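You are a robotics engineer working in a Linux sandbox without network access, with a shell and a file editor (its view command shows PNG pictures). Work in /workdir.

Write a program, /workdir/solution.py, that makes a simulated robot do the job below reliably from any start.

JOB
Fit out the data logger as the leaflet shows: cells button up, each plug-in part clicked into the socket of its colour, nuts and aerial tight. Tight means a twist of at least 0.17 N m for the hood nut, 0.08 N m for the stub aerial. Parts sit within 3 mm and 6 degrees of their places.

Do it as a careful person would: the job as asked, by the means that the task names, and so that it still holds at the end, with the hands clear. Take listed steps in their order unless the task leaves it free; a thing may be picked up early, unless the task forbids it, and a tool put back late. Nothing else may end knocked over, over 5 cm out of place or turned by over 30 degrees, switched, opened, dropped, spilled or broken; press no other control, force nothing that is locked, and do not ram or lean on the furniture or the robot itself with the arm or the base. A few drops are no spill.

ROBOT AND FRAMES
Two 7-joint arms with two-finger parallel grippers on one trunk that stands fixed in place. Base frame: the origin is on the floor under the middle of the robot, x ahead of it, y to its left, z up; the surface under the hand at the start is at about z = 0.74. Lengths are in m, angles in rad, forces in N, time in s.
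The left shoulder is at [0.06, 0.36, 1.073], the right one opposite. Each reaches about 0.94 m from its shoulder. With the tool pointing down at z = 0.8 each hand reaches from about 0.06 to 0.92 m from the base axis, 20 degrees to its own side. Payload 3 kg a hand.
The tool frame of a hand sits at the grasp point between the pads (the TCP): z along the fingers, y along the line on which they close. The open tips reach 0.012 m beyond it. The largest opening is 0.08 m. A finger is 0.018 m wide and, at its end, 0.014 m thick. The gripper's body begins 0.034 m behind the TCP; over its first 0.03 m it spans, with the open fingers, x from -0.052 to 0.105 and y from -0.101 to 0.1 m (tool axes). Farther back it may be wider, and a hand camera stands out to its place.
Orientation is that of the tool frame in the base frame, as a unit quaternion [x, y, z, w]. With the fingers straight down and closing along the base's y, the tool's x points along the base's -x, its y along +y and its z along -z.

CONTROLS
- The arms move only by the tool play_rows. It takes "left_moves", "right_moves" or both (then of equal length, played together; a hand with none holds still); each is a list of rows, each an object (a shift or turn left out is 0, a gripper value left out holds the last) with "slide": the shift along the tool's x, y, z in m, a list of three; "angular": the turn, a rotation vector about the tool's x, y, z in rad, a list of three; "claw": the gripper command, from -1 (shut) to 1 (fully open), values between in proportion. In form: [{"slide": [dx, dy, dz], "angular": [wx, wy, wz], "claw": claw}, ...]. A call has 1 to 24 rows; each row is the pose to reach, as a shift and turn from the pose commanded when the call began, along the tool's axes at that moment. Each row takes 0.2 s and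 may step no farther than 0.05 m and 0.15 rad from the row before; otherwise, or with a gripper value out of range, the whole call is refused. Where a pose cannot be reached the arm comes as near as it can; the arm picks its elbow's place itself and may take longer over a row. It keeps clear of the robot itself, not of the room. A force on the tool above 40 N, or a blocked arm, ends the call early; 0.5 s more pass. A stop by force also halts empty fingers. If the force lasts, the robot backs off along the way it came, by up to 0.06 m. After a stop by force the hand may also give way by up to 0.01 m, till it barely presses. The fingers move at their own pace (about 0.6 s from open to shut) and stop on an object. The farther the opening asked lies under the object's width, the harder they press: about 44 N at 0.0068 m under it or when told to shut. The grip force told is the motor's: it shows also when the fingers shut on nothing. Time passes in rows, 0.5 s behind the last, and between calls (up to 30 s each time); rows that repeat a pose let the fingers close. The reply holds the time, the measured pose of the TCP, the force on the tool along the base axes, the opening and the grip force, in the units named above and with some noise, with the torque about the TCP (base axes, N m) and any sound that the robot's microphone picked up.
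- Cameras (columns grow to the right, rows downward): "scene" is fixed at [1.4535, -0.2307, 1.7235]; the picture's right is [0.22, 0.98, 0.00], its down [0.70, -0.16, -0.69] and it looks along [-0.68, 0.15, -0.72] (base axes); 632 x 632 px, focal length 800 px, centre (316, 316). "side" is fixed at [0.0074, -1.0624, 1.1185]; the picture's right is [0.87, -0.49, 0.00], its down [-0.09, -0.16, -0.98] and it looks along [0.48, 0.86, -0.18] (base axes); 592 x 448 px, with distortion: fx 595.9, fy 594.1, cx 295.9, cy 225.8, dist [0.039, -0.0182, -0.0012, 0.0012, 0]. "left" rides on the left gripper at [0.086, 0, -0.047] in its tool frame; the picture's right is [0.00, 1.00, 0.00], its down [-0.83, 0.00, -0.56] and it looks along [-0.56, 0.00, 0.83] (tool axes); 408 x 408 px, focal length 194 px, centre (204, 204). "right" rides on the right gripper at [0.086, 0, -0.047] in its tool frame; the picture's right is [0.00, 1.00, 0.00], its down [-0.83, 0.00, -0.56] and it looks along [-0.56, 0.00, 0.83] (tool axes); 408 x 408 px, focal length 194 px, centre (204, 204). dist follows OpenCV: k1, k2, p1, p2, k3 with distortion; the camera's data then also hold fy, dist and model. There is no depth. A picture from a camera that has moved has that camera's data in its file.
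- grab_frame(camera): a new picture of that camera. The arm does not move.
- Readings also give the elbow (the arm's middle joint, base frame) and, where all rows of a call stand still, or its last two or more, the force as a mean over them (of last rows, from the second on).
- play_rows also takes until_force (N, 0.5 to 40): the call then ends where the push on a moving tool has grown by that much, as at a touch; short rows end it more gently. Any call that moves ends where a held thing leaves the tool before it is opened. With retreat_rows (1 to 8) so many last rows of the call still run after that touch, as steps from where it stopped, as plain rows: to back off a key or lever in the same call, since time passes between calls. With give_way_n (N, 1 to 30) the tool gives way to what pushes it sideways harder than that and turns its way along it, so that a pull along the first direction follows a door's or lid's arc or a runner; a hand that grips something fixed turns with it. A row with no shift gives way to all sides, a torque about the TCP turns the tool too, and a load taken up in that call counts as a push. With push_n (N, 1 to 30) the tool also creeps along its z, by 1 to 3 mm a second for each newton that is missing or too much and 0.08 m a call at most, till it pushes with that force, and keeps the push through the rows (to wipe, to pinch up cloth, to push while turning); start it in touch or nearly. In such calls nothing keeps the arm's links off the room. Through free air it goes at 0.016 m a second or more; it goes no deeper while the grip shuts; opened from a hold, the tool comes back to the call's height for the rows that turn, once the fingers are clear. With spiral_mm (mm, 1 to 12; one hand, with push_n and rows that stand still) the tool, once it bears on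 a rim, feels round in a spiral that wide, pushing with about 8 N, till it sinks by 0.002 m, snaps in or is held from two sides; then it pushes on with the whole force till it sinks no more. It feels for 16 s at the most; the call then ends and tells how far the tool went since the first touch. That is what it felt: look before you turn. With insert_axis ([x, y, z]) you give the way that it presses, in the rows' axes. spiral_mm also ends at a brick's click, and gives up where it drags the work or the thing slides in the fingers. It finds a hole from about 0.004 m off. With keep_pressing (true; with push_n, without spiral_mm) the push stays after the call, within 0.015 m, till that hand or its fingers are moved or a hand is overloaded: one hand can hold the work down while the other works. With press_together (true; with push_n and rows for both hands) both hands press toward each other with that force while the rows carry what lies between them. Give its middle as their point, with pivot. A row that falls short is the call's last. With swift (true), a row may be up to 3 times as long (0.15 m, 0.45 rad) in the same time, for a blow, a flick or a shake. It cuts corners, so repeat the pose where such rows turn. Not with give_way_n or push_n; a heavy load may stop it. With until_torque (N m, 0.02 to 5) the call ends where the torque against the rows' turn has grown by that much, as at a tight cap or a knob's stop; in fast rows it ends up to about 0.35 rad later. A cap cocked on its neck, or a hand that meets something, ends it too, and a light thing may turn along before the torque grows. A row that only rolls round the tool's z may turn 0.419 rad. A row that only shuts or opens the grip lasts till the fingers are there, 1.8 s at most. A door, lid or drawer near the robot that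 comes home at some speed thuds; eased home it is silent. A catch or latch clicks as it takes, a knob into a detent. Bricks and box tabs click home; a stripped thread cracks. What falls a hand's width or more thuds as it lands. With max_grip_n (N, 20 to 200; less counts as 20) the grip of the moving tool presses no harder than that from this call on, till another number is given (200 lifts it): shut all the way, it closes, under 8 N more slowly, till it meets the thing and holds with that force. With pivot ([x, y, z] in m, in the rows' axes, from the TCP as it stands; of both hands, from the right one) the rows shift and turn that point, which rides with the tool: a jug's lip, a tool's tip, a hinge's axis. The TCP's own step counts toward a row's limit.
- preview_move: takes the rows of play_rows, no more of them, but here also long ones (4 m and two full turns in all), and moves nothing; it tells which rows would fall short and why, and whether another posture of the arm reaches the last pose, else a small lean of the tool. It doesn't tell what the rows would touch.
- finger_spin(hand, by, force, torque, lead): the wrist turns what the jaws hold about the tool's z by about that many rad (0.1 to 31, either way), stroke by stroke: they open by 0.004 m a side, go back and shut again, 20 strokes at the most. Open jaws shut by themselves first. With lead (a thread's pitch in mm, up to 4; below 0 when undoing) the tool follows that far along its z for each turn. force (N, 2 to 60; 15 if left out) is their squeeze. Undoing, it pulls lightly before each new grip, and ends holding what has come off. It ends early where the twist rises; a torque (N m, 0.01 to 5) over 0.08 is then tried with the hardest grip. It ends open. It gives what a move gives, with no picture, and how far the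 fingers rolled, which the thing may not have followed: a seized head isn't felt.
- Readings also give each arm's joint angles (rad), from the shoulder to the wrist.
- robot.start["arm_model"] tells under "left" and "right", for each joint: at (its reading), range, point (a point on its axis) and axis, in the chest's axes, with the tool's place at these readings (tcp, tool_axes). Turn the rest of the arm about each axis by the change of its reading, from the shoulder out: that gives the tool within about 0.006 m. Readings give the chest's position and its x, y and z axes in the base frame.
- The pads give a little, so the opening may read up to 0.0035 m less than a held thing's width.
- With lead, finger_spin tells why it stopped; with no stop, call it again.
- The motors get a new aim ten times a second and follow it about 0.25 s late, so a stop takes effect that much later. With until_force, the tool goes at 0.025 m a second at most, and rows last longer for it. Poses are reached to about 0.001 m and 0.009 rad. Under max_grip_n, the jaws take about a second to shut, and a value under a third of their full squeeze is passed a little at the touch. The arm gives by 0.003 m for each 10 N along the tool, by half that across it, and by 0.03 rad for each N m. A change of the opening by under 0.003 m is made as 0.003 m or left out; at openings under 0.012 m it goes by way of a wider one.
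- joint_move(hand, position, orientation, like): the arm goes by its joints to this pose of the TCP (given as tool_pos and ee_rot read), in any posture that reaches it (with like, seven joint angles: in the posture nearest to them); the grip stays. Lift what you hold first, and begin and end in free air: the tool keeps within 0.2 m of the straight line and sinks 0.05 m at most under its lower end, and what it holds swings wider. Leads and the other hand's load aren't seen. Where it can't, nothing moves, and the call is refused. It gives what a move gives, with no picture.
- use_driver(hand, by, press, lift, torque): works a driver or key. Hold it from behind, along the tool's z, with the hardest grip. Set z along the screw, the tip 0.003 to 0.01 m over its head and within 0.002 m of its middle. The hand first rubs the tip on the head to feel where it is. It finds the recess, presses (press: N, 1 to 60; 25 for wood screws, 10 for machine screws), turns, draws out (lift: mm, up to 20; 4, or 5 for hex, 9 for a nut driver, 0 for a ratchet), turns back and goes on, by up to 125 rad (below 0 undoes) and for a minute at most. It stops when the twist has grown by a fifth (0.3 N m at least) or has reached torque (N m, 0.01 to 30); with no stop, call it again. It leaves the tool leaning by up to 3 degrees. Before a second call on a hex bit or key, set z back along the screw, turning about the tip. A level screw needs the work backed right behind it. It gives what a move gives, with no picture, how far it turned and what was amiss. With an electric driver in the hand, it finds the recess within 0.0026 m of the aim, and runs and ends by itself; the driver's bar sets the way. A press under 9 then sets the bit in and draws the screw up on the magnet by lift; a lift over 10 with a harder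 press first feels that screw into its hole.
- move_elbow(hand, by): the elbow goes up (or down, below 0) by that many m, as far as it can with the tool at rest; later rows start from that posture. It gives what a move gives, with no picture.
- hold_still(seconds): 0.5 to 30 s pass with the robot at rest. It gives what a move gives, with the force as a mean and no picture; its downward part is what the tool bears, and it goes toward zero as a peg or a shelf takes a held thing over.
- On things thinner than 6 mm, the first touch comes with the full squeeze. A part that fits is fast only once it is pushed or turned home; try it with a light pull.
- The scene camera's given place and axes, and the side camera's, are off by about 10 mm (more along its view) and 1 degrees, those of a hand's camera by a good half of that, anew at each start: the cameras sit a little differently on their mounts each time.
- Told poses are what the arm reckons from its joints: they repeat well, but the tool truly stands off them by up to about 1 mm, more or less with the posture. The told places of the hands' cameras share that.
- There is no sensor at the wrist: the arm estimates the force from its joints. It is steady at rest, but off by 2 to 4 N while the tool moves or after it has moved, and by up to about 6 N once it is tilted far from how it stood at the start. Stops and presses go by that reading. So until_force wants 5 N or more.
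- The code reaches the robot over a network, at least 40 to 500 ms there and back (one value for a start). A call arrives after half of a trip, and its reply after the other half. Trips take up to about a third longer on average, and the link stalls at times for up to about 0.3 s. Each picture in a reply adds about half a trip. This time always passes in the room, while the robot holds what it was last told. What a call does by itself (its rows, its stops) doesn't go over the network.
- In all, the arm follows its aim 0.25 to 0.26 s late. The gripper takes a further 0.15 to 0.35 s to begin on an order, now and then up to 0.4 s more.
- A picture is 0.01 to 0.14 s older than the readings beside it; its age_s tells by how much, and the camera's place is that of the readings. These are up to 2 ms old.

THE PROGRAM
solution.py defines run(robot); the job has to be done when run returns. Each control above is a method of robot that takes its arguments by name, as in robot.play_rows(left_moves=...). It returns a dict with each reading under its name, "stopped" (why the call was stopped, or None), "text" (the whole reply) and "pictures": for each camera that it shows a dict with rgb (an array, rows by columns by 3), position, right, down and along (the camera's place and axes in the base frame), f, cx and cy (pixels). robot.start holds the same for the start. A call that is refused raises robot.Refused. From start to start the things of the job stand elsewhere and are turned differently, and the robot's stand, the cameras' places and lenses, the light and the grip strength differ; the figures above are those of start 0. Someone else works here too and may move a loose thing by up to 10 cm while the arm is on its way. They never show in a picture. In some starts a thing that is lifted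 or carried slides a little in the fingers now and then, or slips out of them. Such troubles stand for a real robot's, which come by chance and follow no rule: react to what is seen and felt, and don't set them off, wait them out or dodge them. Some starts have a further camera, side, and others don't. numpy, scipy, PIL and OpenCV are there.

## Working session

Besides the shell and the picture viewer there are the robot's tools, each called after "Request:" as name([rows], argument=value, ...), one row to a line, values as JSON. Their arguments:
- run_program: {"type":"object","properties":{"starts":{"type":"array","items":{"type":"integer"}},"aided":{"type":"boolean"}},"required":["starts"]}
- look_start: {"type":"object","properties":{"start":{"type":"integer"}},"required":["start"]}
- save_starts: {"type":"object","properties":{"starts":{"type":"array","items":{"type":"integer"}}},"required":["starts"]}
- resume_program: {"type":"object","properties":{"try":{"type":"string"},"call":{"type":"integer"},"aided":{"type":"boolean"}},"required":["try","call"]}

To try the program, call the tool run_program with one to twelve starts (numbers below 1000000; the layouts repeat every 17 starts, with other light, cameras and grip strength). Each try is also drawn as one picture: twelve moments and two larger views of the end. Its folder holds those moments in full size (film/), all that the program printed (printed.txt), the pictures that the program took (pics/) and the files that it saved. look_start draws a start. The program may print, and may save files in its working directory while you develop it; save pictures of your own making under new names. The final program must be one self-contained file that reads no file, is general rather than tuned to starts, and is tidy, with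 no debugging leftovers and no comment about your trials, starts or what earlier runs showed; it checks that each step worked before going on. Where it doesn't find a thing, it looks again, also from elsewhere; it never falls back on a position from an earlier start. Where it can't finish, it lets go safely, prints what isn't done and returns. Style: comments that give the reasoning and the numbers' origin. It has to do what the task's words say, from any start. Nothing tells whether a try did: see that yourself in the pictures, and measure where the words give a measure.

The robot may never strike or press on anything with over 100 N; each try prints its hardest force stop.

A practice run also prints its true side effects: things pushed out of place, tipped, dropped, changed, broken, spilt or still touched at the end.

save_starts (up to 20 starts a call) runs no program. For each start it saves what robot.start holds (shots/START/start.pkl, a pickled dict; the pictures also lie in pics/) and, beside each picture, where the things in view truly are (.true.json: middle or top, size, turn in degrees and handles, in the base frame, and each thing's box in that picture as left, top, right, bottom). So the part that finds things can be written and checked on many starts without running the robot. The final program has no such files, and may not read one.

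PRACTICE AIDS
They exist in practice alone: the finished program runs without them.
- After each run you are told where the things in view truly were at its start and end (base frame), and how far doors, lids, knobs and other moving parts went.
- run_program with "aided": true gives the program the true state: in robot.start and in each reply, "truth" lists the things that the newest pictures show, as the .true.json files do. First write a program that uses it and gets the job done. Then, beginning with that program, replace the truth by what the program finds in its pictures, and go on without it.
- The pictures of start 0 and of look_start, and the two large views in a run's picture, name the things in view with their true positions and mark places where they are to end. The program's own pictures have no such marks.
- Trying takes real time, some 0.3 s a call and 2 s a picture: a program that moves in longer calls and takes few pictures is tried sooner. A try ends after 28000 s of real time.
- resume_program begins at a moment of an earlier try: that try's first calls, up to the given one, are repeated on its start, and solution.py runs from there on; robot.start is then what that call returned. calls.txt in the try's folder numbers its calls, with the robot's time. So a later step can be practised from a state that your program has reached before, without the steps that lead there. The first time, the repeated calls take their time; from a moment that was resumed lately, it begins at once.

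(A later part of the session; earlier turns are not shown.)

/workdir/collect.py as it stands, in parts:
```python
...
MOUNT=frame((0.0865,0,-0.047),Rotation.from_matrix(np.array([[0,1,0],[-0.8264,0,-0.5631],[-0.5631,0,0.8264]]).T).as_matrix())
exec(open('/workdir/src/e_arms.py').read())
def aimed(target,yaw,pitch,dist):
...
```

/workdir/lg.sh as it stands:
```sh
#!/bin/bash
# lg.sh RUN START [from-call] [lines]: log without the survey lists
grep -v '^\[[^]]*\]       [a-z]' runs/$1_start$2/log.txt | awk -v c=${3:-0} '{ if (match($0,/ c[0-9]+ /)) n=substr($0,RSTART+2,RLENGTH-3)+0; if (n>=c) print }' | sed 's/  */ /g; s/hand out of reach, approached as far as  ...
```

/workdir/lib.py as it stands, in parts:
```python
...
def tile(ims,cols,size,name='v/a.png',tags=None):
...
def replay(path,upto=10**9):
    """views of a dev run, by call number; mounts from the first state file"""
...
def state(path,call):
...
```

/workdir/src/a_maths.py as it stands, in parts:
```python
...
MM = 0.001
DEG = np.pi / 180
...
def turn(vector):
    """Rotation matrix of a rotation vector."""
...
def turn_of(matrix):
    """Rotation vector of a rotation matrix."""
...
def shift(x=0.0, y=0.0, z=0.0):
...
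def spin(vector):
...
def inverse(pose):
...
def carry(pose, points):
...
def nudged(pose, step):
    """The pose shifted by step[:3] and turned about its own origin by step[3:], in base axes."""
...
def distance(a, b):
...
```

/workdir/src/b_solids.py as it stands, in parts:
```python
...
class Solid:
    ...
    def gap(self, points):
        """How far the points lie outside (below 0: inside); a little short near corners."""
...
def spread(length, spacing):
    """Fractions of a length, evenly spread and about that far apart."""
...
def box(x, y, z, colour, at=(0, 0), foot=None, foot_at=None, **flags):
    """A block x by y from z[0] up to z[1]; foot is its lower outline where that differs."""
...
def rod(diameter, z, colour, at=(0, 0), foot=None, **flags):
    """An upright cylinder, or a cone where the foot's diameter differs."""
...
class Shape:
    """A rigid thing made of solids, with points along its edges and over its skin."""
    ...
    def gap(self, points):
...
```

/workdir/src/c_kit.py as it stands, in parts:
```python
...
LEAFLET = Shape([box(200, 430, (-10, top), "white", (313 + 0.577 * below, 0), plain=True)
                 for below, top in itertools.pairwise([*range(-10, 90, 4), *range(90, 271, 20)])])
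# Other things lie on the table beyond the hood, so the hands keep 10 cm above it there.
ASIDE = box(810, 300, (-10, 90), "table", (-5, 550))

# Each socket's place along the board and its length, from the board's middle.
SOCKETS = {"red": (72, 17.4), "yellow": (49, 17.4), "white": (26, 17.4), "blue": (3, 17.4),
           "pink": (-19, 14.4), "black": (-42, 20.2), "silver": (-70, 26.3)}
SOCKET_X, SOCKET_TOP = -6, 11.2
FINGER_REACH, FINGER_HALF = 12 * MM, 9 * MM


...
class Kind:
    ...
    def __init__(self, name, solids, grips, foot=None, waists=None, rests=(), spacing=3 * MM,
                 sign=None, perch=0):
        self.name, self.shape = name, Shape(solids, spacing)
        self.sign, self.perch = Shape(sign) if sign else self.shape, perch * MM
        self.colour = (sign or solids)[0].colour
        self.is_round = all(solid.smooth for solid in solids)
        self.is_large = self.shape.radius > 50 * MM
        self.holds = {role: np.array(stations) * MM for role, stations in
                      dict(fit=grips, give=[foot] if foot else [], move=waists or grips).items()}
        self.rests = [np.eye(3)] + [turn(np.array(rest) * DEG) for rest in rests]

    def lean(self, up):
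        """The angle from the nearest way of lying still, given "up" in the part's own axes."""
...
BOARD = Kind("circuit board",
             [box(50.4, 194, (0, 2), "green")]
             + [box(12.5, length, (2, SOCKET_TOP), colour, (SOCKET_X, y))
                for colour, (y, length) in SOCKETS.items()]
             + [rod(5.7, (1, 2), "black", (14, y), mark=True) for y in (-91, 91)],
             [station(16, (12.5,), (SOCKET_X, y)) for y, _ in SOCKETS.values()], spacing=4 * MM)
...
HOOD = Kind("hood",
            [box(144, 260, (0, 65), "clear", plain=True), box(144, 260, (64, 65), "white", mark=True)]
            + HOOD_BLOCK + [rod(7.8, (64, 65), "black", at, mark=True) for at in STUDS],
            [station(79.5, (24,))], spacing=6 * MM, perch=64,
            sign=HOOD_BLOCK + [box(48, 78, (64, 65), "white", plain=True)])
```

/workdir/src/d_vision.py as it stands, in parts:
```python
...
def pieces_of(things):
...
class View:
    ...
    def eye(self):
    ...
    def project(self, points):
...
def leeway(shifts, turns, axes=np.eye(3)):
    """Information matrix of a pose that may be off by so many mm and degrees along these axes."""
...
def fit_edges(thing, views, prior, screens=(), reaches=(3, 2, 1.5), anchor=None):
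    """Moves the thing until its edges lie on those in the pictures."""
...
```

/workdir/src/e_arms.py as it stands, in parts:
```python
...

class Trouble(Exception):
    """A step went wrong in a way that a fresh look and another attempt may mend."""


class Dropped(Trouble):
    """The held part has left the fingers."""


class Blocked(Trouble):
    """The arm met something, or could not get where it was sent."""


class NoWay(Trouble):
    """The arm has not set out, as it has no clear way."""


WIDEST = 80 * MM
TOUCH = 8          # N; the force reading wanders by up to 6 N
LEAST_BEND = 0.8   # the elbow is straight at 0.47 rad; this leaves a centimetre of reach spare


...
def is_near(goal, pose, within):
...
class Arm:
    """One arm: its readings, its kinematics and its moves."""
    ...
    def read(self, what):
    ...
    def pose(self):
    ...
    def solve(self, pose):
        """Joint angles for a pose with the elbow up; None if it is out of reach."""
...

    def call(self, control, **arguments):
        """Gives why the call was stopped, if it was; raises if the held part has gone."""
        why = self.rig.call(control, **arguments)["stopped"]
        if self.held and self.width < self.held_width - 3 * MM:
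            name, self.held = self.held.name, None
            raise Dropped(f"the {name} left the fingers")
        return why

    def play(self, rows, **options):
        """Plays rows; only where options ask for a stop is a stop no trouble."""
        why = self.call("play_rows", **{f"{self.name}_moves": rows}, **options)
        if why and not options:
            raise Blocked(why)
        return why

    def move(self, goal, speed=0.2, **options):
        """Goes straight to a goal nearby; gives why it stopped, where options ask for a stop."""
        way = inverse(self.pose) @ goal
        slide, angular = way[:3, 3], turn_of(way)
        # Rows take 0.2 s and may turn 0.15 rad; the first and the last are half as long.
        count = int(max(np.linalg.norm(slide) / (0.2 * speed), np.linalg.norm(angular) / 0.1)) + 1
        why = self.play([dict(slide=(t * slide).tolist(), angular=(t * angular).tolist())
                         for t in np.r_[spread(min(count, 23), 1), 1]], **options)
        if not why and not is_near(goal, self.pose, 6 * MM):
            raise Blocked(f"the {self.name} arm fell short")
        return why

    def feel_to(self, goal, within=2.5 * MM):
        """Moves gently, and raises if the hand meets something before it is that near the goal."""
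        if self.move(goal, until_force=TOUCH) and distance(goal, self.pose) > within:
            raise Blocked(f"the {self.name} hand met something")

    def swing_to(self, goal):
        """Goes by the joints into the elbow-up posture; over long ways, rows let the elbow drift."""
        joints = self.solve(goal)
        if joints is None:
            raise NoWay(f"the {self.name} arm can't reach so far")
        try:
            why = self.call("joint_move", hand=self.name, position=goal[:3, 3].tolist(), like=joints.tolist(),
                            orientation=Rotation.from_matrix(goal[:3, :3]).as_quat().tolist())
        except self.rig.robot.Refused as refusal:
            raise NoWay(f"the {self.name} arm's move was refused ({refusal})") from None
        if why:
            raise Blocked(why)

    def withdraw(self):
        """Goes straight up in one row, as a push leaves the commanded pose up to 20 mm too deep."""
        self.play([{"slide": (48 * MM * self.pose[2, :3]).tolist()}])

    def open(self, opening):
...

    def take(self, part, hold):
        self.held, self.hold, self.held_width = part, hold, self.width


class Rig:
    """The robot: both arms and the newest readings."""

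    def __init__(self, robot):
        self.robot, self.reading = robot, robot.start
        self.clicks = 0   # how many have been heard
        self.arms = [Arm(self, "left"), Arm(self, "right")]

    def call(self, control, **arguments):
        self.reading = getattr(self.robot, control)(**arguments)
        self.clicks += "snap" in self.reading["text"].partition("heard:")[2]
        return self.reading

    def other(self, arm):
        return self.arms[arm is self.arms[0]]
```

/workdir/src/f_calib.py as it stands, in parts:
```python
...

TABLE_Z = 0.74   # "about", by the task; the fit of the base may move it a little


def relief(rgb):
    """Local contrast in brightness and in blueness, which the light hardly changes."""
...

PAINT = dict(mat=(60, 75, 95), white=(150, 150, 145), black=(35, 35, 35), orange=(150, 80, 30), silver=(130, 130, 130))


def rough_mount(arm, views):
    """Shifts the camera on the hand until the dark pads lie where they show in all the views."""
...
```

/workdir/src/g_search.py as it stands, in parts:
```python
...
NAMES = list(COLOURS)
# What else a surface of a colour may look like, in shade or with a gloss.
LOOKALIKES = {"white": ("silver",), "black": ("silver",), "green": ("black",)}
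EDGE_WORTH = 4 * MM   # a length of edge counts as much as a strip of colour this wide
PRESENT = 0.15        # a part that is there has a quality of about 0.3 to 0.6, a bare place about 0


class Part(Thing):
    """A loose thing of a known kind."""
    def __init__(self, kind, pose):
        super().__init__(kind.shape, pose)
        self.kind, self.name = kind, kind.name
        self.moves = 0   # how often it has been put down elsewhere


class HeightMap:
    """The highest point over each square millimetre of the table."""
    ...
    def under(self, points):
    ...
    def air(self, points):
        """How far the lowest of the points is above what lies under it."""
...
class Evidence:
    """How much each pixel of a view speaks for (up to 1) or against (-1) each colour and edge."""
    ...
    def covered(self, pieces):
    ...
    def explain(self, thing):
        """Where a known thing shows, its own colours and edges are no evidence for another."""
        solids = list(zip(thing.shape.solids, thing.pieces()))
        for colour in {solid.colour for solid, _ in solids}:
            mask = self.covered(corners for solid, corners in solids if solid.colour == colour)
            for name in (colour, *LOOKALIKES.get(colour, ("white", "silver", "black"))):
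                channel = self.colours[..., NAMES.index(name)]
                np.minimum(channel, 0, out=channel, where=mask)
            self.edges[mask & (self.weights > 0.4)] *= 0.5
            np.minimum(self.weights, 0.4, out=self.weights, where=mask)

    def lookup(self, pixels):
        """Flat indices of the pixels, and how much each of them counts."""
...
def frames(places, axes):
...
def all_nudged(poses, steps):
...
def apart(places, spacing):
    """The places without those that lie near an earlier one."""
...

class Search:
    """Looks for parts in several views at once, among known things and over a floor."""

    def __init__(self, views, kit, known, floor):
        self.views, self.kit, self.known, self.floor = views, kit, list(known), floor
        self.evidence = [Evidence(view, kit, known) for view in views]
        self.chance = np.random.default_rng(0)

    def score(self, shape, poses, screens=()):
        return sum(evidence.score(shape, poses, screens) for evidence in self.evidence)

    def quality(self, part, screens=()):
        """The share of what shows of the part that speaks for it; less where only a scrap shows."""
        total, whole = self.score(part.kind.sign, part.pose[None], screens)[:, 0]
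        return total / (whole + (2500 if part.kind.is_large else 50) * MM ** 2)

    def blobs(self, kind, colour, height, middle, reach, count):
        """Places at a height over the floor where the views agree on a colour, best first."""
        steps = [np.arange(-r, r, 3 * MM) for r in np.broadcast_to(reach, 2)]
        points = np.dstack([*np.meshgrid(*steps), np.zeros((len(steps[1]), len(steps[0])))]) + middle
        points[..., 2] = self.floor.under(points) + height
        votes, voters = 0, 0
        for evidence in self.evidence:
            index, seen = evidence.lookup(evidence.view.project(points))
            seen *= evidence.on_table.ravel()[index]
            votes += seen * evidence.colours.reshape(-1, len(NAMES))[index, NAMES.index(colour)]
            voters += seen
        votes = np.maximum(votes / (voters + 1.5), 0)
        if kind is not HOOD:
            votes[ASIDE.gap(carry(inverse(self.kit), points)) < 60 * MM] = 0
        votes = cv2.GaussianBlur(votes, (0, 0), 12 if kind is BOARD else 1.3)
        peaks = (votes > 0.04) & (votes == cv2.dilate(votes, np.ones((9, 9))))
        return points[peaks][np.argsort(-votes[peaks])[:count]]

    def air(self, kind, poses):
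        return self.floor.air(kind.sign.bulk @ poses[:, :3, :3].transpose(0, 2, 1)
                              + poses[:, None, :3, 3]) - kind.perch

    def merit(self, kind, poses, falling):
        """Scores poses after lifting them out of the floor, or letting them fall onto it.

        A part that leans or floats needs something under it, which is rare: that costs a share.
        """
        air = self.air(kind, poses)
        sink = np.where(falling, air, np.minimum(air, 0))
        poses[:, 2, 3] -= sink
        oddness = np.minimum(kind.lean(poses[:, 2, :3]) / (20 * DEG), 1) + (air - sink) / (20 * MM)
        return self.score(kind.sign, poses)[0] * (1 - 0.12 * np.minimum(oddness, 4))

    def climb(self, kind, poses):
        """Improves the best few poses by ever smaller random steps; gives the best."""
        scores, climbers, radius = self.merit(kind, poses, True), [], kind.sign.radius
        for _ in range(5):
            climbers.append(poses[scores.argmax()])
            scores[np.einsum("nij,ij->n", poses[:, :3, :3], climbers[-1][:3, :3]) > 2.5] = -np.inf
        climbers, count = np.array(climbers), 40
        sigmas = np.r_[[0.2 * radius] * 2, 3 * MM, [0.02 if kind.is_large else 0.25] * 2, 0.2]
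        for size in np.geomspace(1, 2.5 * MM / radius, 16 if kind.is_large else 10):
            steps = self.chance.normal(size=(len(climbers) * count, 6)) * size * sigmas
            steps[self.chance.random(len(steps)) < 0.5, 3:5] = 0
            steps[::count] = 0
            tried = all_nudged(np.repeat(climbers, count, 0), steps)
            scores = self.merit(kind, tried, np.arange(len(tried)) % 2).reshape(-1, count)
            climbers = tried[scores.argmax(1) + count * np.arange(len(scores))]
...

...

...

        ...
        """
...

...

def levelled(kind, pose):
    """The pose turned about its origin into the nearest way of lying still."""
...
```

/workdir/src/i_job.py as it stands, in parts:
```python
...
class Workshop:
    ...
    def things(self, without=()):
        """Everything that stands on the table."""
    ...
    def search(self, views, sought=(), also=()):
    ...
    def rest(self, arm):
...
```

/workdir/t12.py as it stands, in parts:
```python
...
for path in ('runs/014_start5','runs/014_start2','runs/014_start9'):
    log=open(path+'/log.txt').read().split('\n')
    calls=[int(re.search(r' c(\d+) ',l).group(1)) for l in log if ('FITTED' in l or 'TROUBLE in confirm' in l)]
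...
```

View /workdir/v/a.png

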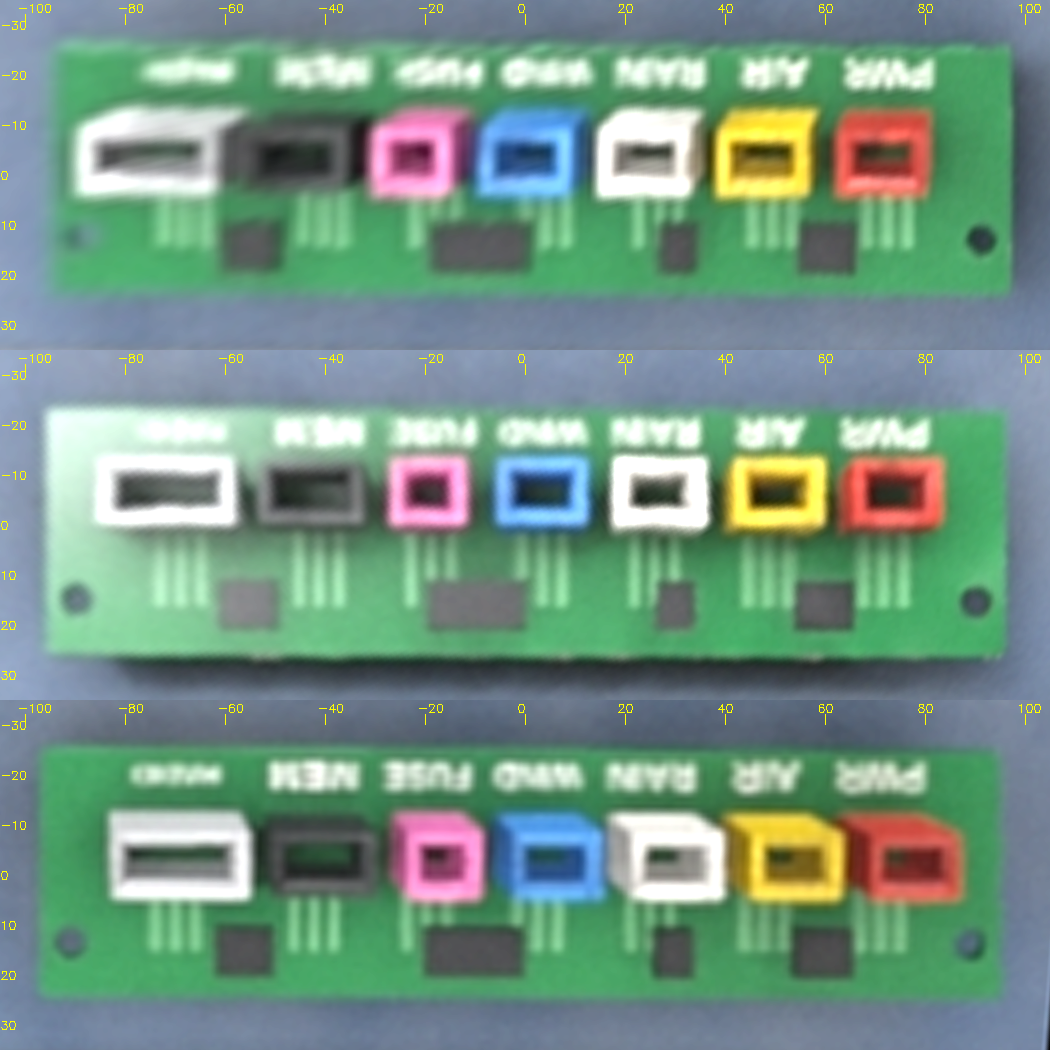

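```bash
cd /workdir && cat > t16.py <<'E'
from lib import *
import re
ims=[]
for n in (0,2,5,13):
    p=f'runs/015_start{n}'
    c=[int(re.search(r' c(\d+) ',l)[1]) for l in open(p+'/log.txt') if 'inspect 3 circuit' in l][0]
    rig,vs=replay(p,c); w=state(p,c)
    b=[p for p in w.loose if p.kind is BOARD][0]
    v=vs[sorted(vs)[-1]]; ys,xs=np.arange(-105,105,0.3),np.arange(-30,30,0.3)
    g=np.dstack([*np.meshgrid(ys,xs)][::-1]+[np.full((len(xs),len(ys)),2)])*MM
    im=cv2.remap(v.raw[:,:,::-1],v.project(carry(b.pose,g)).astype(np.float32),None,cv2.INTER_CUBIC)
    for y,l in((-55.5,12),(-9.5,20),(30,8),(60,12)): cv2.rectangle(im,(int((y-l/2+105)/.3),int(40/.3)),(int((y+l/2+105)/.3),int(50/.3)),(0,255,255))
    ims.append(im)
cv2.imwrite('v/a.png',np.vstack(ims))
E
python t16.py
```

```text
(no output)
```

View /workdir/v/a.png

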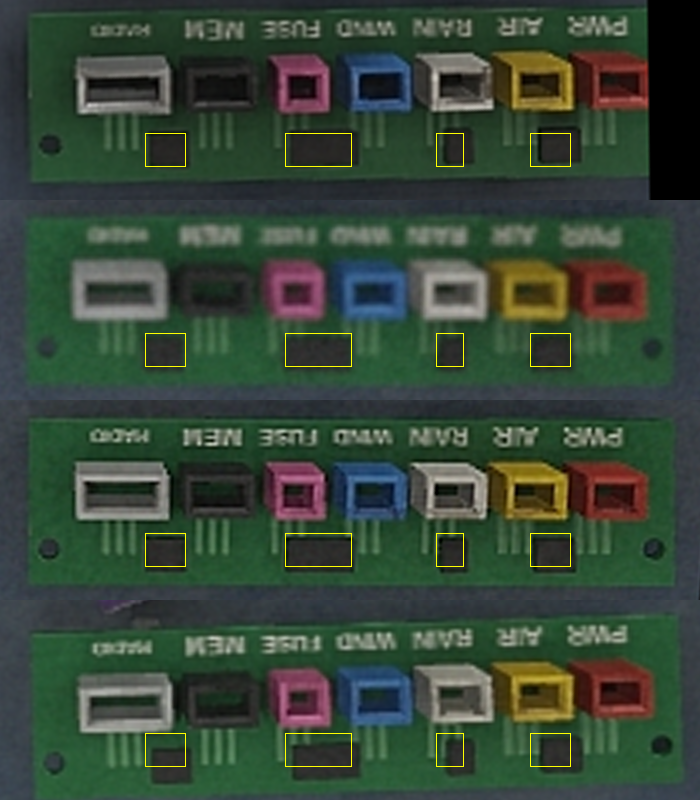

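```bash
cd /workdir && for s in 0 2 5 9 12 13; do echo == $s; grep -h "press:" -B1 runs/015_start$s/log.txt | sed 's/  */ /g' | awk '/press:/{ match($0,/before \[[^]]*\]/); b=substr($0,RSTART+7,RLENGTH-7); match($0,/after \[[^]]*\]/); a=substr($0,RSTART+6,RLENGTH-6); n=split(b,B,/[][ ]+/); m=split(a,A,/[][ ]+/); printf "%s>%s%s%s | ", B[4], A[4], (prev~/spiral_mm/?"S":""), (prev~/snap/?"c":"")} {prev=$0}'; echo; done; W=330 ./lg.sh 015 5 0 2000 | grep -A16 "STEP memory" | tail -9
```

```text
== 0
-0.1>-0.2 | 0.1>0. | -0.1>-0.3 | -1.1>-1.2 | 6.6>-0.1S | 5.5>-0.1Sc | 5.3>-0.4c | 5.1>-0.9c | 6.4>2.3Sc | 6.2>1.1Sc | 6.2>1.Sc | 4.>-0.4 | 5.7>5.7 | 5.9>5.9 | 4.>4. | 
== 2
-0.>-0.3 | 0.>-0.2 | 0.2>-0.1 | 0.1>0.2 | -0.6>-0.8 | -0.2>-0.2 | 4.4>-0.3c | 6.3>1.1Sc | 5.5>0.1Sc | 6.2>-0.3Sc | 7.3>0.6Sc | 5.8>3.4S | 9.5>9.Sc | 0.1>0.1 | 5.7>5.7 | 6.2>6.2 | 
== 5
0.1>-0. | 0.3>-0.3 | 0.4>-0. | -0.1>-0.4 | -0.6>-0.8 | 0.2>-0.1 | 5.8>0.3Sc | 8.>-0.2Sc | 7.3>-0.6Sc | 5.5>0.2Sc | 7.8>-0.2Sc | 7.8>5.8S | 7.6>-0.3Sc | 2.6>0.4 | 5.8>5.8 | 5.7>5.7 | 2.6>2.6 | 
== 9
-0.3>-3. | -0.2>-1.3 | 0.>-0.5 | -0.>-2.2 | 8.4>-1.5S | 0.6>0.4 | 5.3>-0.c | 5.7>0.4Sc | 5.3>0.1c | 5.7>1.8Sc | 7.>0.7Sc | 7.>1.6Sc | 7.6>0.2Sc | 0.9>-0. | 6.2>6.2 | 6.3>6.3 | 4.>4. | 
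== 12

== 13
-0.1>-0.4 | 0.2>-0.2 | -0.3>-0.4 | -0.6>-1.1 | 0.7>0.1 | 6.>0.1Sc | 7.>-0.3Sc | 5.5>0.Sc | 4.6>-0.3c | 7.3>1.2Sc | 5.6>0.7Sc | 6.6>3.5Sc | 
[1449.8 c778 p157] track memory module moved [ 0.7 -0. 0.5 -0.1 -0.6 0.1] q 0.52 ERR [-0.1 0.4 0.4] tilt 1/0
[1449.8 c778 p157] track memory module moved [ 1. -0.1 0.4 -0.1 -0.1 0.1] q 0.51 ERR [-0.1 0.6 0.5] tilt 0/0
[1453.8 c780 p157] call play_rows {'until_force': 8} -> stopped in row 2 (left hand): the force on the tool changed by as much as was asked; the commanded pose now lies on the row's line, as far along as the tool got [] [572.6 46. 803.8] F [-0.6, -2.5, 0.7] w 0.0119
[1462.2 c781 p157] call play_rows {'push_n': 28, 'spiral_mm': 4} -> stopped in row 8 (left hand): it sank and bears again, or is held from two sides; the commanded pose is now the measured one ['the left tool went since the first touch: [-0.0025, 0.0012, -0.0018]'] [570.2 47.4 801.8] F [-0.6, -3.2, -0.8] w 0.0119
[1462.2 c781 p157] press: before [-0. -0.4 7.8] after [-2.2 0.9 5.8]
[1466.8 c785 p158] track memory module moved [-1.8 0. -0.1 0.2 -1.4 0.4] q 0.50 ERR [ 0.8 0.5 -6. ] tilt 1/1
[1466.8 c785 p158] FITTED memory module 
[1466.8 c785 p158] STEP fuse cpu 108
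[1490.1 c799 p161] inspect 3 fuse [ 563.1 -101.4 755.7] q 0.55 ERR [-0.9 -0.4 -0.3] tilt 90/90 moved 0.6
```

```bash
cd /workdir && cp -r src bak/src_ctx4 && python - <<'E'
import re
def sub(f,a,b,n=1):
    s=open(f).read(); assert s.count(a)>=1,(f,a); assert n==0 or s.count(a)==n,(f,a,s.count(a)); open(f,'w').write(s.replace(a,b))
# ---- kit
f='src/c_kit.py'
sub(f,'''# Other things lie on the table beyond the hood, so the hands keep 10 cm above it there.
ASIDE = box(810, 300, (-10, 90), "table", (-5, 550))
''','''# Other things lie on the table beyond the hood, so the hands keep 10 cm above it there.
ASIDE = box(810, 300, (-10, 90), "table", (-5, 550))
# So they do above the bench to the table's right, and they keep off the posts of the shelf.
SURROUNDINGS = Shape([ASIDE, box(700, 500, (-10, 190), "table", (-655, -865)),
                      *(box(70, 70, (-10, 700), "table", (375, y)) for y in (-535, 675))])
''')
sub(f,'''             + [rod(5.7, (1, 2), "black", (14, y), mark=True) for y in (-91, 91)],''',
'''             + [box(10, length, (2, 2.3), "black", (15, y), plain=True) for y, length in CHIPS]
             + [rod(5.7, (1, 2), "black", (14, y), mark=True) for y in (-91, 91)],''')
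sub(f,'''SOCKET_X, SOCKET_TOP = -6, 11.2
''','''SOCKET_X, SOCKET_TOP = -6, 11.2
CHIPS = [(-55.5, 12), (-9.5, 20), (30, 8), (60, 12)]
''')
sub(f,'''            [box(144, 260, (0, 65), "clear", plain=True), box(144, 260, (64, 65), "white", mark=True)]
''','''            [box(144, 260, (64, 65), "white", plain=True), box(144, 260, (0, 64), "clear", plain=True),
             box(144, 260, (64, 65), "white", mark=True)]
''')
sub(f,'''        self.is_large = self.shape.radius > 50 * MM
''','''        self.is_large = self.shape.radius > 50 * MM
        self.is_pale = self.colour in ("white", "silver")
''')
# ---- search
f='src/g_search.py'
sub(f,'''LOOKALIKES = {"white": ("silver",), "black": ("silver",), "green": ("black",)}
EDGE_WORTH = 4 * MM   # a length of edge counts as much as a strip of colour this wide
PRESENT = 0.15        # a part that is there has a quality of about 0.3 to 0.6, a bare place about 0
''','''LOOKALIKES = {"white": ("silver",), "black": ("silver",), "green": ("white", "silver")}
EDGE_WORTH = 4 * MM   # a length of edge counts as much as a strip of colour this wide
CHANCE = np.random.default_rng(0)


def presence(kind):
    """The quality from which a part counts as seen.

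    A bare place has about 0 and a part 0.3 to 0.6; a pale part on the pale table has half of that.
    """
    return 0.09 if kind.is_pale else 0.15
''')
sub(f,'''        self.moves = 0   # how often it has been put down elsewhere
''','''        self.moves = 0     # how often it has been put down elsewhere
        self.quality = 0   # how clearly it showed last
''')
sub(f,'''        for colour in {solid.colour for solid, _ in solids}:
            mask = self.covered(corners for solid, corners in solids if solid.colour == colour)
            for name in''','''        masks = {colour: self.covered(corners for solid, corners in solids if solid.colour == colour)
                 for colour in {solid.colour for solid, _ in solids}}
        if "clear" in masks:   # the hood's top hides its far walls
            masks["clear"] &= ~masks["white"]
        for colour, mask in masks.items():
            for name in''')
s=open(f).read()
a=s.index('class Search:'); b=s.index('def levelled')
s=s[:a]+'''class Search:
    """Looks for parts in several views at once, among known things.

    No part lies lower than the floor. The roof is the top of all that is known: a part may lie on
    that, or stand in a cup or holder below it, but it hardly floats above it.
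    """

    def __init__(self, views, kit, known, floor):
        self.views, self.kit, self.known = views, kit, list(known)
        self.grounds = floor, HeightMap(kit, pieces_of(known))
        self.evidence = [Evidence(view, kit, known) for view in views]

    def score(self, shape, poses, screens=()):
        return sum(evidence.score(shape, poses, screens) for evidence in self.evidence)

    def quality(self, part, screens=(), scrap=300 * MM ** 2):
        """The share of what shows of the part that speaks for it; less where only a scrap shows."""
        total, whole = self.score(part.kind.sign, part.pose[None], screens)[:, 0]
        return total / (whole + (2500 * MM ** 2 if part.kind.is_large else scrap))

    def blobs(self, kind, colour, height, ground, middle, reach):
        """Places at a height over the ground where the views agree on a colour, best first."""
        steps = [np.arange(-r, r, 3 * MM) for r in np.broadcast_to(reach, 2)]
        points = np.dstack([*np.meshgrid(*steps), np.zeros((len(steps[1]), len(steps[0])))]) + middle
        points[..., 2] = ground.under(points) + height
        votes, voters = 0, 0
        for evidence in self.evidence:
            index, seen = evidence.lookup(evidence.view.project(points))
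            seen *= evidence.on_table.ravel()[index]
            votes += seen * evidence.colours.reshape(-1, len(NAMES))[index, NAMES.index(colour)]
            voters += seen
        votes = np.maximum(votes / (voters + 1.5), 0)
        # The leaflet shows all the parts too, and the things aside may have their colours.
        on_plan = carry(inverse(self.kit), points) * (1, 1, 0) - 8 * MM * Z
        votes[LEAFLET.solids[0].gap(on_plan) < 0] = 0
        if kind is not HOOD:
            votes[ASIDE.gap(on_plan) < 60 * MM] = 0
        votes = cv2.GaussianBlur(votes, (0, 0), 12 if kind is BOARD else 1.3)
        peaks = (votes > 0.04) & (votes == cv2.dilate(votes, np.ones((9, 9))))
        return points[peaks][np.argsort(-votes[peaks])]

    def airs(self, kind, poses):
        """How high each pose lies above the floor and above the roof."""
        points = kind.sign.bulk @ poses[:, :3, :3].transpose(0, 2, 1) + poses[:, None, :3, 3]
        return [ground.air(points) - kind.perch for ground in self.grounds]

    def merit(self, kind, poses, falling=0):
        """Scores poses after lifting them out of the floor, or dropping them to floor (1) or roof (2).

        A part that leans or floats needs something under it, which is rare: that costs a share.
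        """
        floor, roof = self.airs(kind, poses)
        sink = np.choose(falling, [np.minimum(floor, 0), floor, roof])
        poses[:, 2, 3] -= sink
        leaning = np.minimum(kind.lean(poses[:, 2, :3]) / (20 * DEG), 1)
        floating = np.maximum(roof - sink, 0) / (20 * MM)
        return self.score(kind.sign, poses)[0] * (1 - 0.12 * np.minimum(leaning + floating, 4))

    def climb(self, kind, poses):
        """Improves the best few poses by ever smaller random steps; gives the best."""
        floor, roof = self.airs(kind, poses)
        falling = np.repeat((1, 2), (len(poses), np.sum(roof < floor - 2 * MM)))
        poses = np.vstack([poses, poses[roof < floor - 2 * MM]])
        scores, climbers, radius = self.merit(kind, poses, falling), [], kind.sign.radius
        for _ in range(5):   # five that differ in attitude by 40 degrees or more
            climbers.append(poses[scores.argmax()])
            scores[np.einsum("nij,ij->n", poses[:, :3, :3], climbers[-1][:3, :3]) > 2.5] = -np.inf
        climbers, count = np.array(climbers), 42
        sigmas = np.r_[[0.2 * radius] * 2, 3 * MM, [0.02 if kind.is_large else 0.25] * 2, 0.2]
        for size in np.geomspace(1, 2.5 * MM / radius, 16 if kind.is_large else 10):
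            steps = CHANCE.normal(size=(len(climbers) * count, 6)) * size * sigmas
            steps[CHANCE.random(len(steps)) < 0.5, 3:5] = 0
            steps[::count] = 0
            tried = all_nudged(np.repeat(climbers, count, 0), steps)
            falling = np.resize((0, 1, 0, 1, 0, 2), len(tried))
            scores = self.merit(kind, tried, falling).reshape(-1, count)
            climbers = tried[scores.argmax(1) + count * np.arange(len(scores))]
            climbers = climbers[np.argsort(-scores.max(1))[:5 if size > 0.4 else 2]]
        return climbers[0]

    def around(self, kind, place):
        """The best pose of a kind near a place, trying each way that it can lie."""
        attitudes = [turn(yaw * Z) @ rest for rest in kind.rests for yaw in np.arange(0, 360, 20) * DEG
                     if yaw == 0 or not (kind.is_round and abs(rest[2, 2]) > 0.99)]
        offsets = np.array(list(itertools.product(range(-2, 3), range(-2, 3), (0,))))
        places = place + offsets[np.sum(offsets ** 2, 1) < 8] * 0.25 * kind.sign.radius
        return self.climb(kind, frames(np.repeat(places, len(attitudes), 0),
                                       np.tile(attitudes, (len(places), 1, 1))))

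    def candidates(self, kind, wanted, middle, reach):
        """Likely poses for so many parts of a kind.

        Black has many false leads. A pale part may hardly show against the table, so it is also
        sought higher up, against what lies behind it, and beside every black tongue.
        """
        clues = [(kind.colour, kind.perch + 8 * MM)]
        clues += [(kind.colour, 22 * MM), ("black", 6 * MM)] * kind.is_pale
        count = 3 if kind.is_large else 4 if kind.is_pale else 8 if kind.colour == "black" else wanted + 1
        places = np.vstack([self.blobs(kind, *clue, ground, middle, reach)[:count]
                            for ground in self.grounds for clue in clues])
        return [Part(kind, self.around(kind, place)) for place in apart(places, 8 * MM)]

    def find(self, kinds, middle, reach, phantoms=()):
        """Finds a part for each of the kinds; the clearest are taken first and then explained away.

        The board and the hood bear the others' colours, so they come first. Colours leave no doubt,
        black things differ in shape, pale ones come last. Phantoms proved not to be there before.
        """
        def rank(kind):
            return 0 if kind.is_large else 3 if kind.is_pale else 2 if kind.colour == "black" else 1

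        for evidence, thing in itertools.product(self.evidence, self.known):
            evidence.explain(thing)
        found, wanted = [], list(kinds)
        for _, group in itertools.groupby(sorted(dict.fromkeys(kinds), key=rank), rank):
            tried = [part for kind in group for part in self.candidates(kind, kinds.count(kind), middle, reach)]
            while tried := [part for part in tried if part.kind in wanted]:
                part = tried.pop(np.argmax([self.merit(part.kind, part.pose[None])[0] for part in tried]))
                part.quality = self.quality(part)
                if part.quality > presence(part.kind) and not any(
                        old.kind is part.kind and distance(old.pose, part.pose) < 8 * MM for old in phantoms):
                    self.polish(part)
                    found.append(part)
                    wanted.remove(part.kind)
        return found

    def polish(self, part):
        """Fits a found part to the edges, lying flat if it nearly does, and adds it to the known."""
        kind = part.kind
        fit_edges(part, self.views, leeway(3, 10), self.known, (5, 3, 2) if kind.is_large else (2, 1.5))
        if kind.lean(part.pose[2, :3]) < (2 if kind is HOOD else 7) * DEG:
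            part.pose = levelled(kind, part.pose)
            fit_edges(part, self.views, leeway(2, (0.1, 0.1, 10)), self.known, (1.5,))
        self.known.append(part)
        for evidence in self.evidence:
            evidence.explain(part)

    def track(self, part, shifts, turns, axes=np.eye(3)):
        """Follows a part that may be off by so many mm and degrees; gives its quality there."""
        anchor, prior, scrap = part.pose, leeway(shifts, turns, axes), 50 * MM ** 2
        scatter, best = np.linalg.cholesky(np.linalg.inv(prior)), np.zeros(6)
        for size in (1.5, 0.7, 0.3):
            steps = best + np.vstack([np.zeros(6), CHANCE.normal(size=(300, 6)) @ scatter.T * size])
            totals, wholes = self.score(part.kind.sign, all_nudged(anchor, steps), self.known)
            best = steps[np.argmax(totals / (wholes[0] + scrap) - 0.008 * np.sum(steps @ prior * steps, 1))]
        part.pose = nudged(anchor, best)
        fit_edges(part, self.views, prior, self.known, anchor=anchor)
        part.quality = self.quality(part, self.known, scrap)
        return part.quality


'''+s[b:]
open(f,'w').write(s)

# ---- arms
f='src/e_arms.py'
s=open(f).read()
a=s.index('class Trouble'); b=s.index('WIDEST =')
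s=s[:a]+'''class Trouble(Exception):
    """A step went wrong in a way that a fresh look and another attempt may mend.

    Where a part has gone from its place, the trouble comes with it, at its last known pose.
    """

    def __init__(self, what, gone=None):
        super().__init__(what)
        self.gone = gone


class NoWay(Trouble):
    """The arm has not set out, as it has no clear way."""


class Refusal(NoWay):
    """The robot has refused a call."""


'''+s[b:]
a=s.index('    def call(self, control, **arguments):\n        """Gives why'); b=s.index('    def withdraw')
s=s[:a]+'''    def play(self, rows, **options):
        """Plays rows and gives why they stopped; only where options ask for a stop is that no trouble."""
        why = self.rig.call("play_rows", **{f"{self.name}_moves": rows}, **options)
        if why and not options:
            raise Trouble(why)
        return why

    def rows_to(self, goal, speed):
        way = inverse(self.pose) @ goal
        slide, angular = way[:3, 3], turn_of(way)
        # Rows take 0.2 s and may turn 0.15 rad; the first and the last are half as long.
        count = int(max(np.linalg.norm(slide) / (0.2 * speed), np.linalg.norm(angular) / 0.1)) + 1
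        return [dict(slide=(t * slide).tolist(), angular=(t * angular).tolist())
                for t in np.r_[spread(min(count, 23), 1), 1]]

    def move(self, goal, speed=0.2, **options):
        """Goes straight to a goal nearby; gives why it stopped, where options ask for a stop."""
        why = self.play(self.rows_to(goal, speed), **options)
        if not why and not is_near(goal, self.pose, 6 * MM):
            raise Trouble(f"the {self.name} arm fell short")
        return why

    def feel_to(self, goal):
        """Moves gently, and raises if the hand meets something before it is all but there."""
        if self.move(goal, until_force=TOUCH) and distance(goal, self.pose) > 2.5 * MM:
            raise Trouble(f"the {self.name} hand met something")

    def push(self, goal, force):
        """Pushes down toward the goal with a force.

        The arm yields by 0.3 mm per N, so it aims deeper. At 5 mm/s the stop's lag adds only 4 N.
        """
        deeper = shift(z=-(0.3 * force + 2) * MM) @ goal
        if not self.play(self.rows_to(deeper, 0.005), until_force=force):
            # Only a stop takes the load off by itself.
            self.play([{"slide": (inverse(deeper) @ self.pose)[:3, 3].tolist()}])

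    def feel_round(self):
        """Seeks the hole under a part that stands on its rim."""
        self.play([{}] * 8, push_n=10, spiral_mm=4, insert_axis=(-self.pose[2, :3]).tolist())

    def unwind(self):
        """Rolls the open hand till its last joint is in the middle of its range."""
        way = (self.lowest[6] + self.highest[6]) / 2 - self.read("joint angles")[6]
        self.move(self.pose @ spin(-self.side * way * Z))

    def swing_to(self, goal):
        """Goes by the joints into the elbow-up posture; over long ways, rows let the elbow drift."""
        joints = self.solve(goal)
        if joints is None:
            raise NoWay(f"the {self.name} arm can't reach so far")
        why = self.rig.call("joint_move", hand=self.name, position=goal[:3, 3].tolist(), like=joints.tolist(),
                            orientation=Rotation.from_matrix(goal[:3, :3]).as_quat().tolist())
        if why:
            raise Trouble(why)

'''+s[b:]
s=s.replace('''        """Goes straight up in one row, as a push leaves the commanded pose up to 20 mm too deep."""''','''        """Goes straight up in one row, as pressing may leave the commanded pose well too deep."""''')
a=s.index('    def take(self')
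s=s[:a]+'''    def take(self, part, hold):
        self.held, self.hold, self.held_width = part, hold, self.width

    def check_grip(self):
        """Raises if the fingers have closed further on the held part."""
        if self.held and self.width < self.held_width - 3 * MM:
            part, self.held = self.held, None
            self.rig.call("hold_still", seconds=1)   # time enough for empty fingers to shut
            if self.width > 2 * MM:
                self.take(part, self.hold)
                raise Trouble(f"the {part.name} has twisted in the fingers")
            part.pose = self.pose @ self.hold
            raise Trouble(f"the {part.name} has left the fingers", part)


class Rig:
    """The robot: both arms and the newest readings."""

    def __init__(self, robot):
        self.robot, self.reading = robot, robot.start
        self.clicks = 0   # how many have been heard
        self.arms = [Arm(self, "left"), Arm(self, "right")]

    def call(self, control, **arguments):
        """Gives why the call was stopped, or an empty text."""
        try:
            self.reading = getattr(self.robot, control)(**arguments)
        except self.robot.Refused as refusal:
            raise Refusal(f"{control} was refused ({refusal})") from None
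        self.clicks += "snap" in self.reading["text"].partition("heard:")[2]
        for arm in self.arms:
            arm.check_grip()
        return self.reading["stopped"] or ""

    def other(self, arm):
        return self.arms[arm is self.arms[0]]
'''
open(f,'w').write(s)
f='src/f_calib.py'
s=open(f).read()
p='''PAINT = dict(mat=(60, 75, 95), white=(150, 150, 145), black=(35, 35, 35), orange=(150, 80, 30), silver=(130, 130, 130))


'''
s=s.replace(p,'').replace('''may move it a little
''','''may move it a little
PAINT = dict(mat=(60, 75, 95), white=(150, 150, 145), black=(35, 35, 35), orange=(150, 80, 30),
             silver=(130, 130, 130))   # roughly how the base's materials show, in RGB
''')
open(f,'w').write(s)
E
grep -h "heard" runs/015_start*/log.txt | grep -o "heard:[^']*" | sort | uniq -c; grep -h "finger_spin" runs/015_start{0,2,5,9}/log.txt | sed 's/  */ /g; s/call finger_spin//; s/.hand.: //; s/.by.: 31, .force.: 20, //; s/, .lead.: 1.0//' | cut -c1-260 | head -32
```

```text
     32 heard: snap
      2 heard: thud
[1317.0 c787 p158]  {'right', 'torque': 0.25} -> None ['fingers rolled: 18.151'] [609.9 200.3 847.8] F [2.3, 0.2, 2.0] w 0.0359
[1378.5 c788 p158]  {'right', 'torque': 0.25} -> None ['fingers rolled: 15.533'] [610. 200.4 846.1] F [2.0, 1.8, 2.8] w 0.0359
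[1414.0 c789 p158]  {'right', 'torque': 0.25} -> the twist at the wrist rose to the torque asked for ['fingers rolled: 4.346'] [610. 200. 845.] F [2.0, 0.0, 1.6] w 0.0359
[1426.5 c790 p158]  {'right', 'torque': 0.25} -> the twist at the wrist rose to the torque asked for ['fingers rolled: 0.017'] [609.8 200.4 845. ] F [-0.3, -0.1, 1.7] w 0.0359
[1531.8 c822 p164]  {'right', 'torque': 0.25} -> None ['fingers rolled: 18.5'] [610.3 -21.7 847.3] F [0.5, -1.2, 1.2] w 0.0384
[1595.3 c823 p164]  {'right', 'torque': 0.25} -> None ['fingers rolled: 15.708'] [610.6 -21.2 846. ] F [0.7, 0.5, 0.1] w 0.0384
[1632.0 c824 p164]  {'right', 'torque': 0.25} -> the twist at the wrist rose to the torque asked for ['fingers rolled: 3.892'] [610. -22. 845.8] F [0.2, 1.0, 1.7] w 0.038
[1644.5 c825 p164]  {'right', 'torque': 0.25} -> the twist at the wrist rose to the torque asked for ['fingers rolled: 0.035'] [609.9 -22.2 845.7] F [0.1, 1.4, -1.1] w 0.0359
[1763.2 c855 p170]  {'right', 'torque': 0.12} -> None ['fingers rolled: 11.135'] [610.2 89.5 897.2] F [0.9, -0.4, 2.2] w 0.0221
[1815.9 c856 p170]  {'right', 'torque': 0.12} -> the twist at the wrist rose to the torque asked for ['fingers rolled: 6.877'] [610.3 90.3 897.5] F [0.7, 1.9, 1.0] w 0.0225
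[1827.8 c857 p170]  {'right', 'torque': 0.12} -> the twist at the wrist rose to the torque asked for ['fingers rolled: 0.035'] [610.2 89.8 897.5] F [-0.6, 0.1, 1.1] w 0.0219
[1830.5 c933 p183]  {'left', 'torque': 0.25} -> None ['fingers rolled: 19.024'] [659.7 200.6 847.5] F [1.2, -2.3, -1.4] w 0.0369
[1890.5 c934 p183]  {'left', 'torque': 0.25} -> None ['fingers rolled: 15.708'] [659.7 200.6 845.7] F [-0.6, -1.6, -2.3] w 0.0357
[1916.3 c935 p183]  {'left', 'torque': 0.25} -> the twist at the wrist rose to the torque asked for ['fingers rolled: 2.618'] [659.2 200.6 846.3] F [0.9, -1.2, -1.9] w 0.0357
[1928.4 c936 p183]  {'left', 'torque': 0.25} -> the twist at the wrist rose to the torque asked for ['fingers rolled: 0.0'] [659.4 200.6 846.3] F [0.6, -3.0, -1.5] w 0.0357
[2042.3 c967 p189]  {'right', 'torque': 0.25} -> None ['fingers rolled: 18.151'] [659.9 -21.1 846.7] F [-0.1, 3.3, -1.1] w 0.0383
[2105.8 c968 p189]  {'right', 'torque': 0.25} -> None ['fingers rolled: 15.708'] [660. -21.6 843.7] F [-0.5, 1.6, 0.1] w 0.0383
[2149.2 c969 p189]  {'right', 'torque': 0.25} -> the twist at the wrist rose to the torque asked for ['fingers rolled: 3.752'] [659.7 -21.6 843.5] F [-0.2, 3.2, -2.2] w 0.038
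[2207.3 c970 p189]  {'right', 'torque': 0.25} -> the arm has no room for the strokes ['fingers rolled: 3.194'] [659. -22.1 844.4] F [2.9, 1.4, -2.5] w 0.0242
[2236.0 c971 p189]  {'right', 'torque': 0.25} -> the arm has no room for the strokes ['fingers rolled: 0.035'] [659. -22.1 844.3] F [2.6, 1.1, -2.4] w 0.0241
[2266.9 c972 p189]  {'right', 'torque': 0.25} -> the arm has no room for the strokes ['fingers rolled: 0.035'] [659. -22.1 844.3] F [1.8, 1.6, -2.5] w 0.0241
[1788.0 c931 p184]  {'right', 'torque': 0.25} -> None ['fingers rolled: 18.151'] [608.9 201.1 846.4] F [0.4, -1.7, -1.3] w 0.0357
[1850.0 c932 p184]  {'right', 'torque': 0.25} -> None ['fingers rolled: 15.533'] [609.4 201. 845. ] F [-0.7, -1.9, 0.4] w 0.0357
[1885.2 c933 p184]  {'right', 'torque': 0.25} -> the twist at the wrist rose to the torque asked for ['fingers rolled: 4.346'] [609.2 200. 844.3] F [0.0, -0.5, -0.3] w 0.036
[1949.9 c934 p184]  {'right', 'torque': 0.25} -> the twist at the wrist rose to the torque asked for ['fingers rolled: 4.294'] [609.4 200.7 844. ] F [-1.4, -2.2, -0.6] w 0.0357
[2067.2 c968 p190]  {'right', 'torque': 0.25} -> None ['fingers rolled: 18.5'] [608.9 -21.3 846.6] F [0.3, -1.1, -0.9] w 0.0377
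[2129.0 c969 p190]  {'right', 'torque': 0.25} -> None ['fingers rolled: 15.708'] [609.1 -22. 843.6] F [-0.2, -1.0, -3.3] w 0.0377
[2161.7 c970 p190]  {'right', 'torque': 0.25} -> the twist at the wrist rose to the torque asked for ['fingers rolled: 3.211'] [609.1 -21.7 842.9] F [1.2, -0.9, 0.6] w 0.036
[2173.8 c971 p190]  {'right', 'torque': 0.25} -> the twist at the wrist rose to the torque asked for ['fingers rolled: 0.017'] [609. -21.8 842.8] F [1.7, -0.2, -2.2] w 0.036
[2286.0 c1001 p196]  {'right', 'torque': 0.12} -> None ['fingers rolled: 11.694'] [609.5 88.8 896.3] F [1.7, -1.5, -0.5] w 0.0224
[2322.9 c1002 p196]  {'right', 'torque': 0.12} -> the twist at the wrist rose to the torque asked for ['fingers rolled: 4.555'] [609.7 90. 896. ] F [0.2, -3.4, 0.3] w 0.0231
[2334.8 c1003 p196]  {'right', 'torque': 0.12} -> the twist at the wrist rose to the torque asked for ['fingers rolled: 0.035'] [609.5 89.8 896.1] F [1.7, -0.5, 0.1] w 0.0221
```

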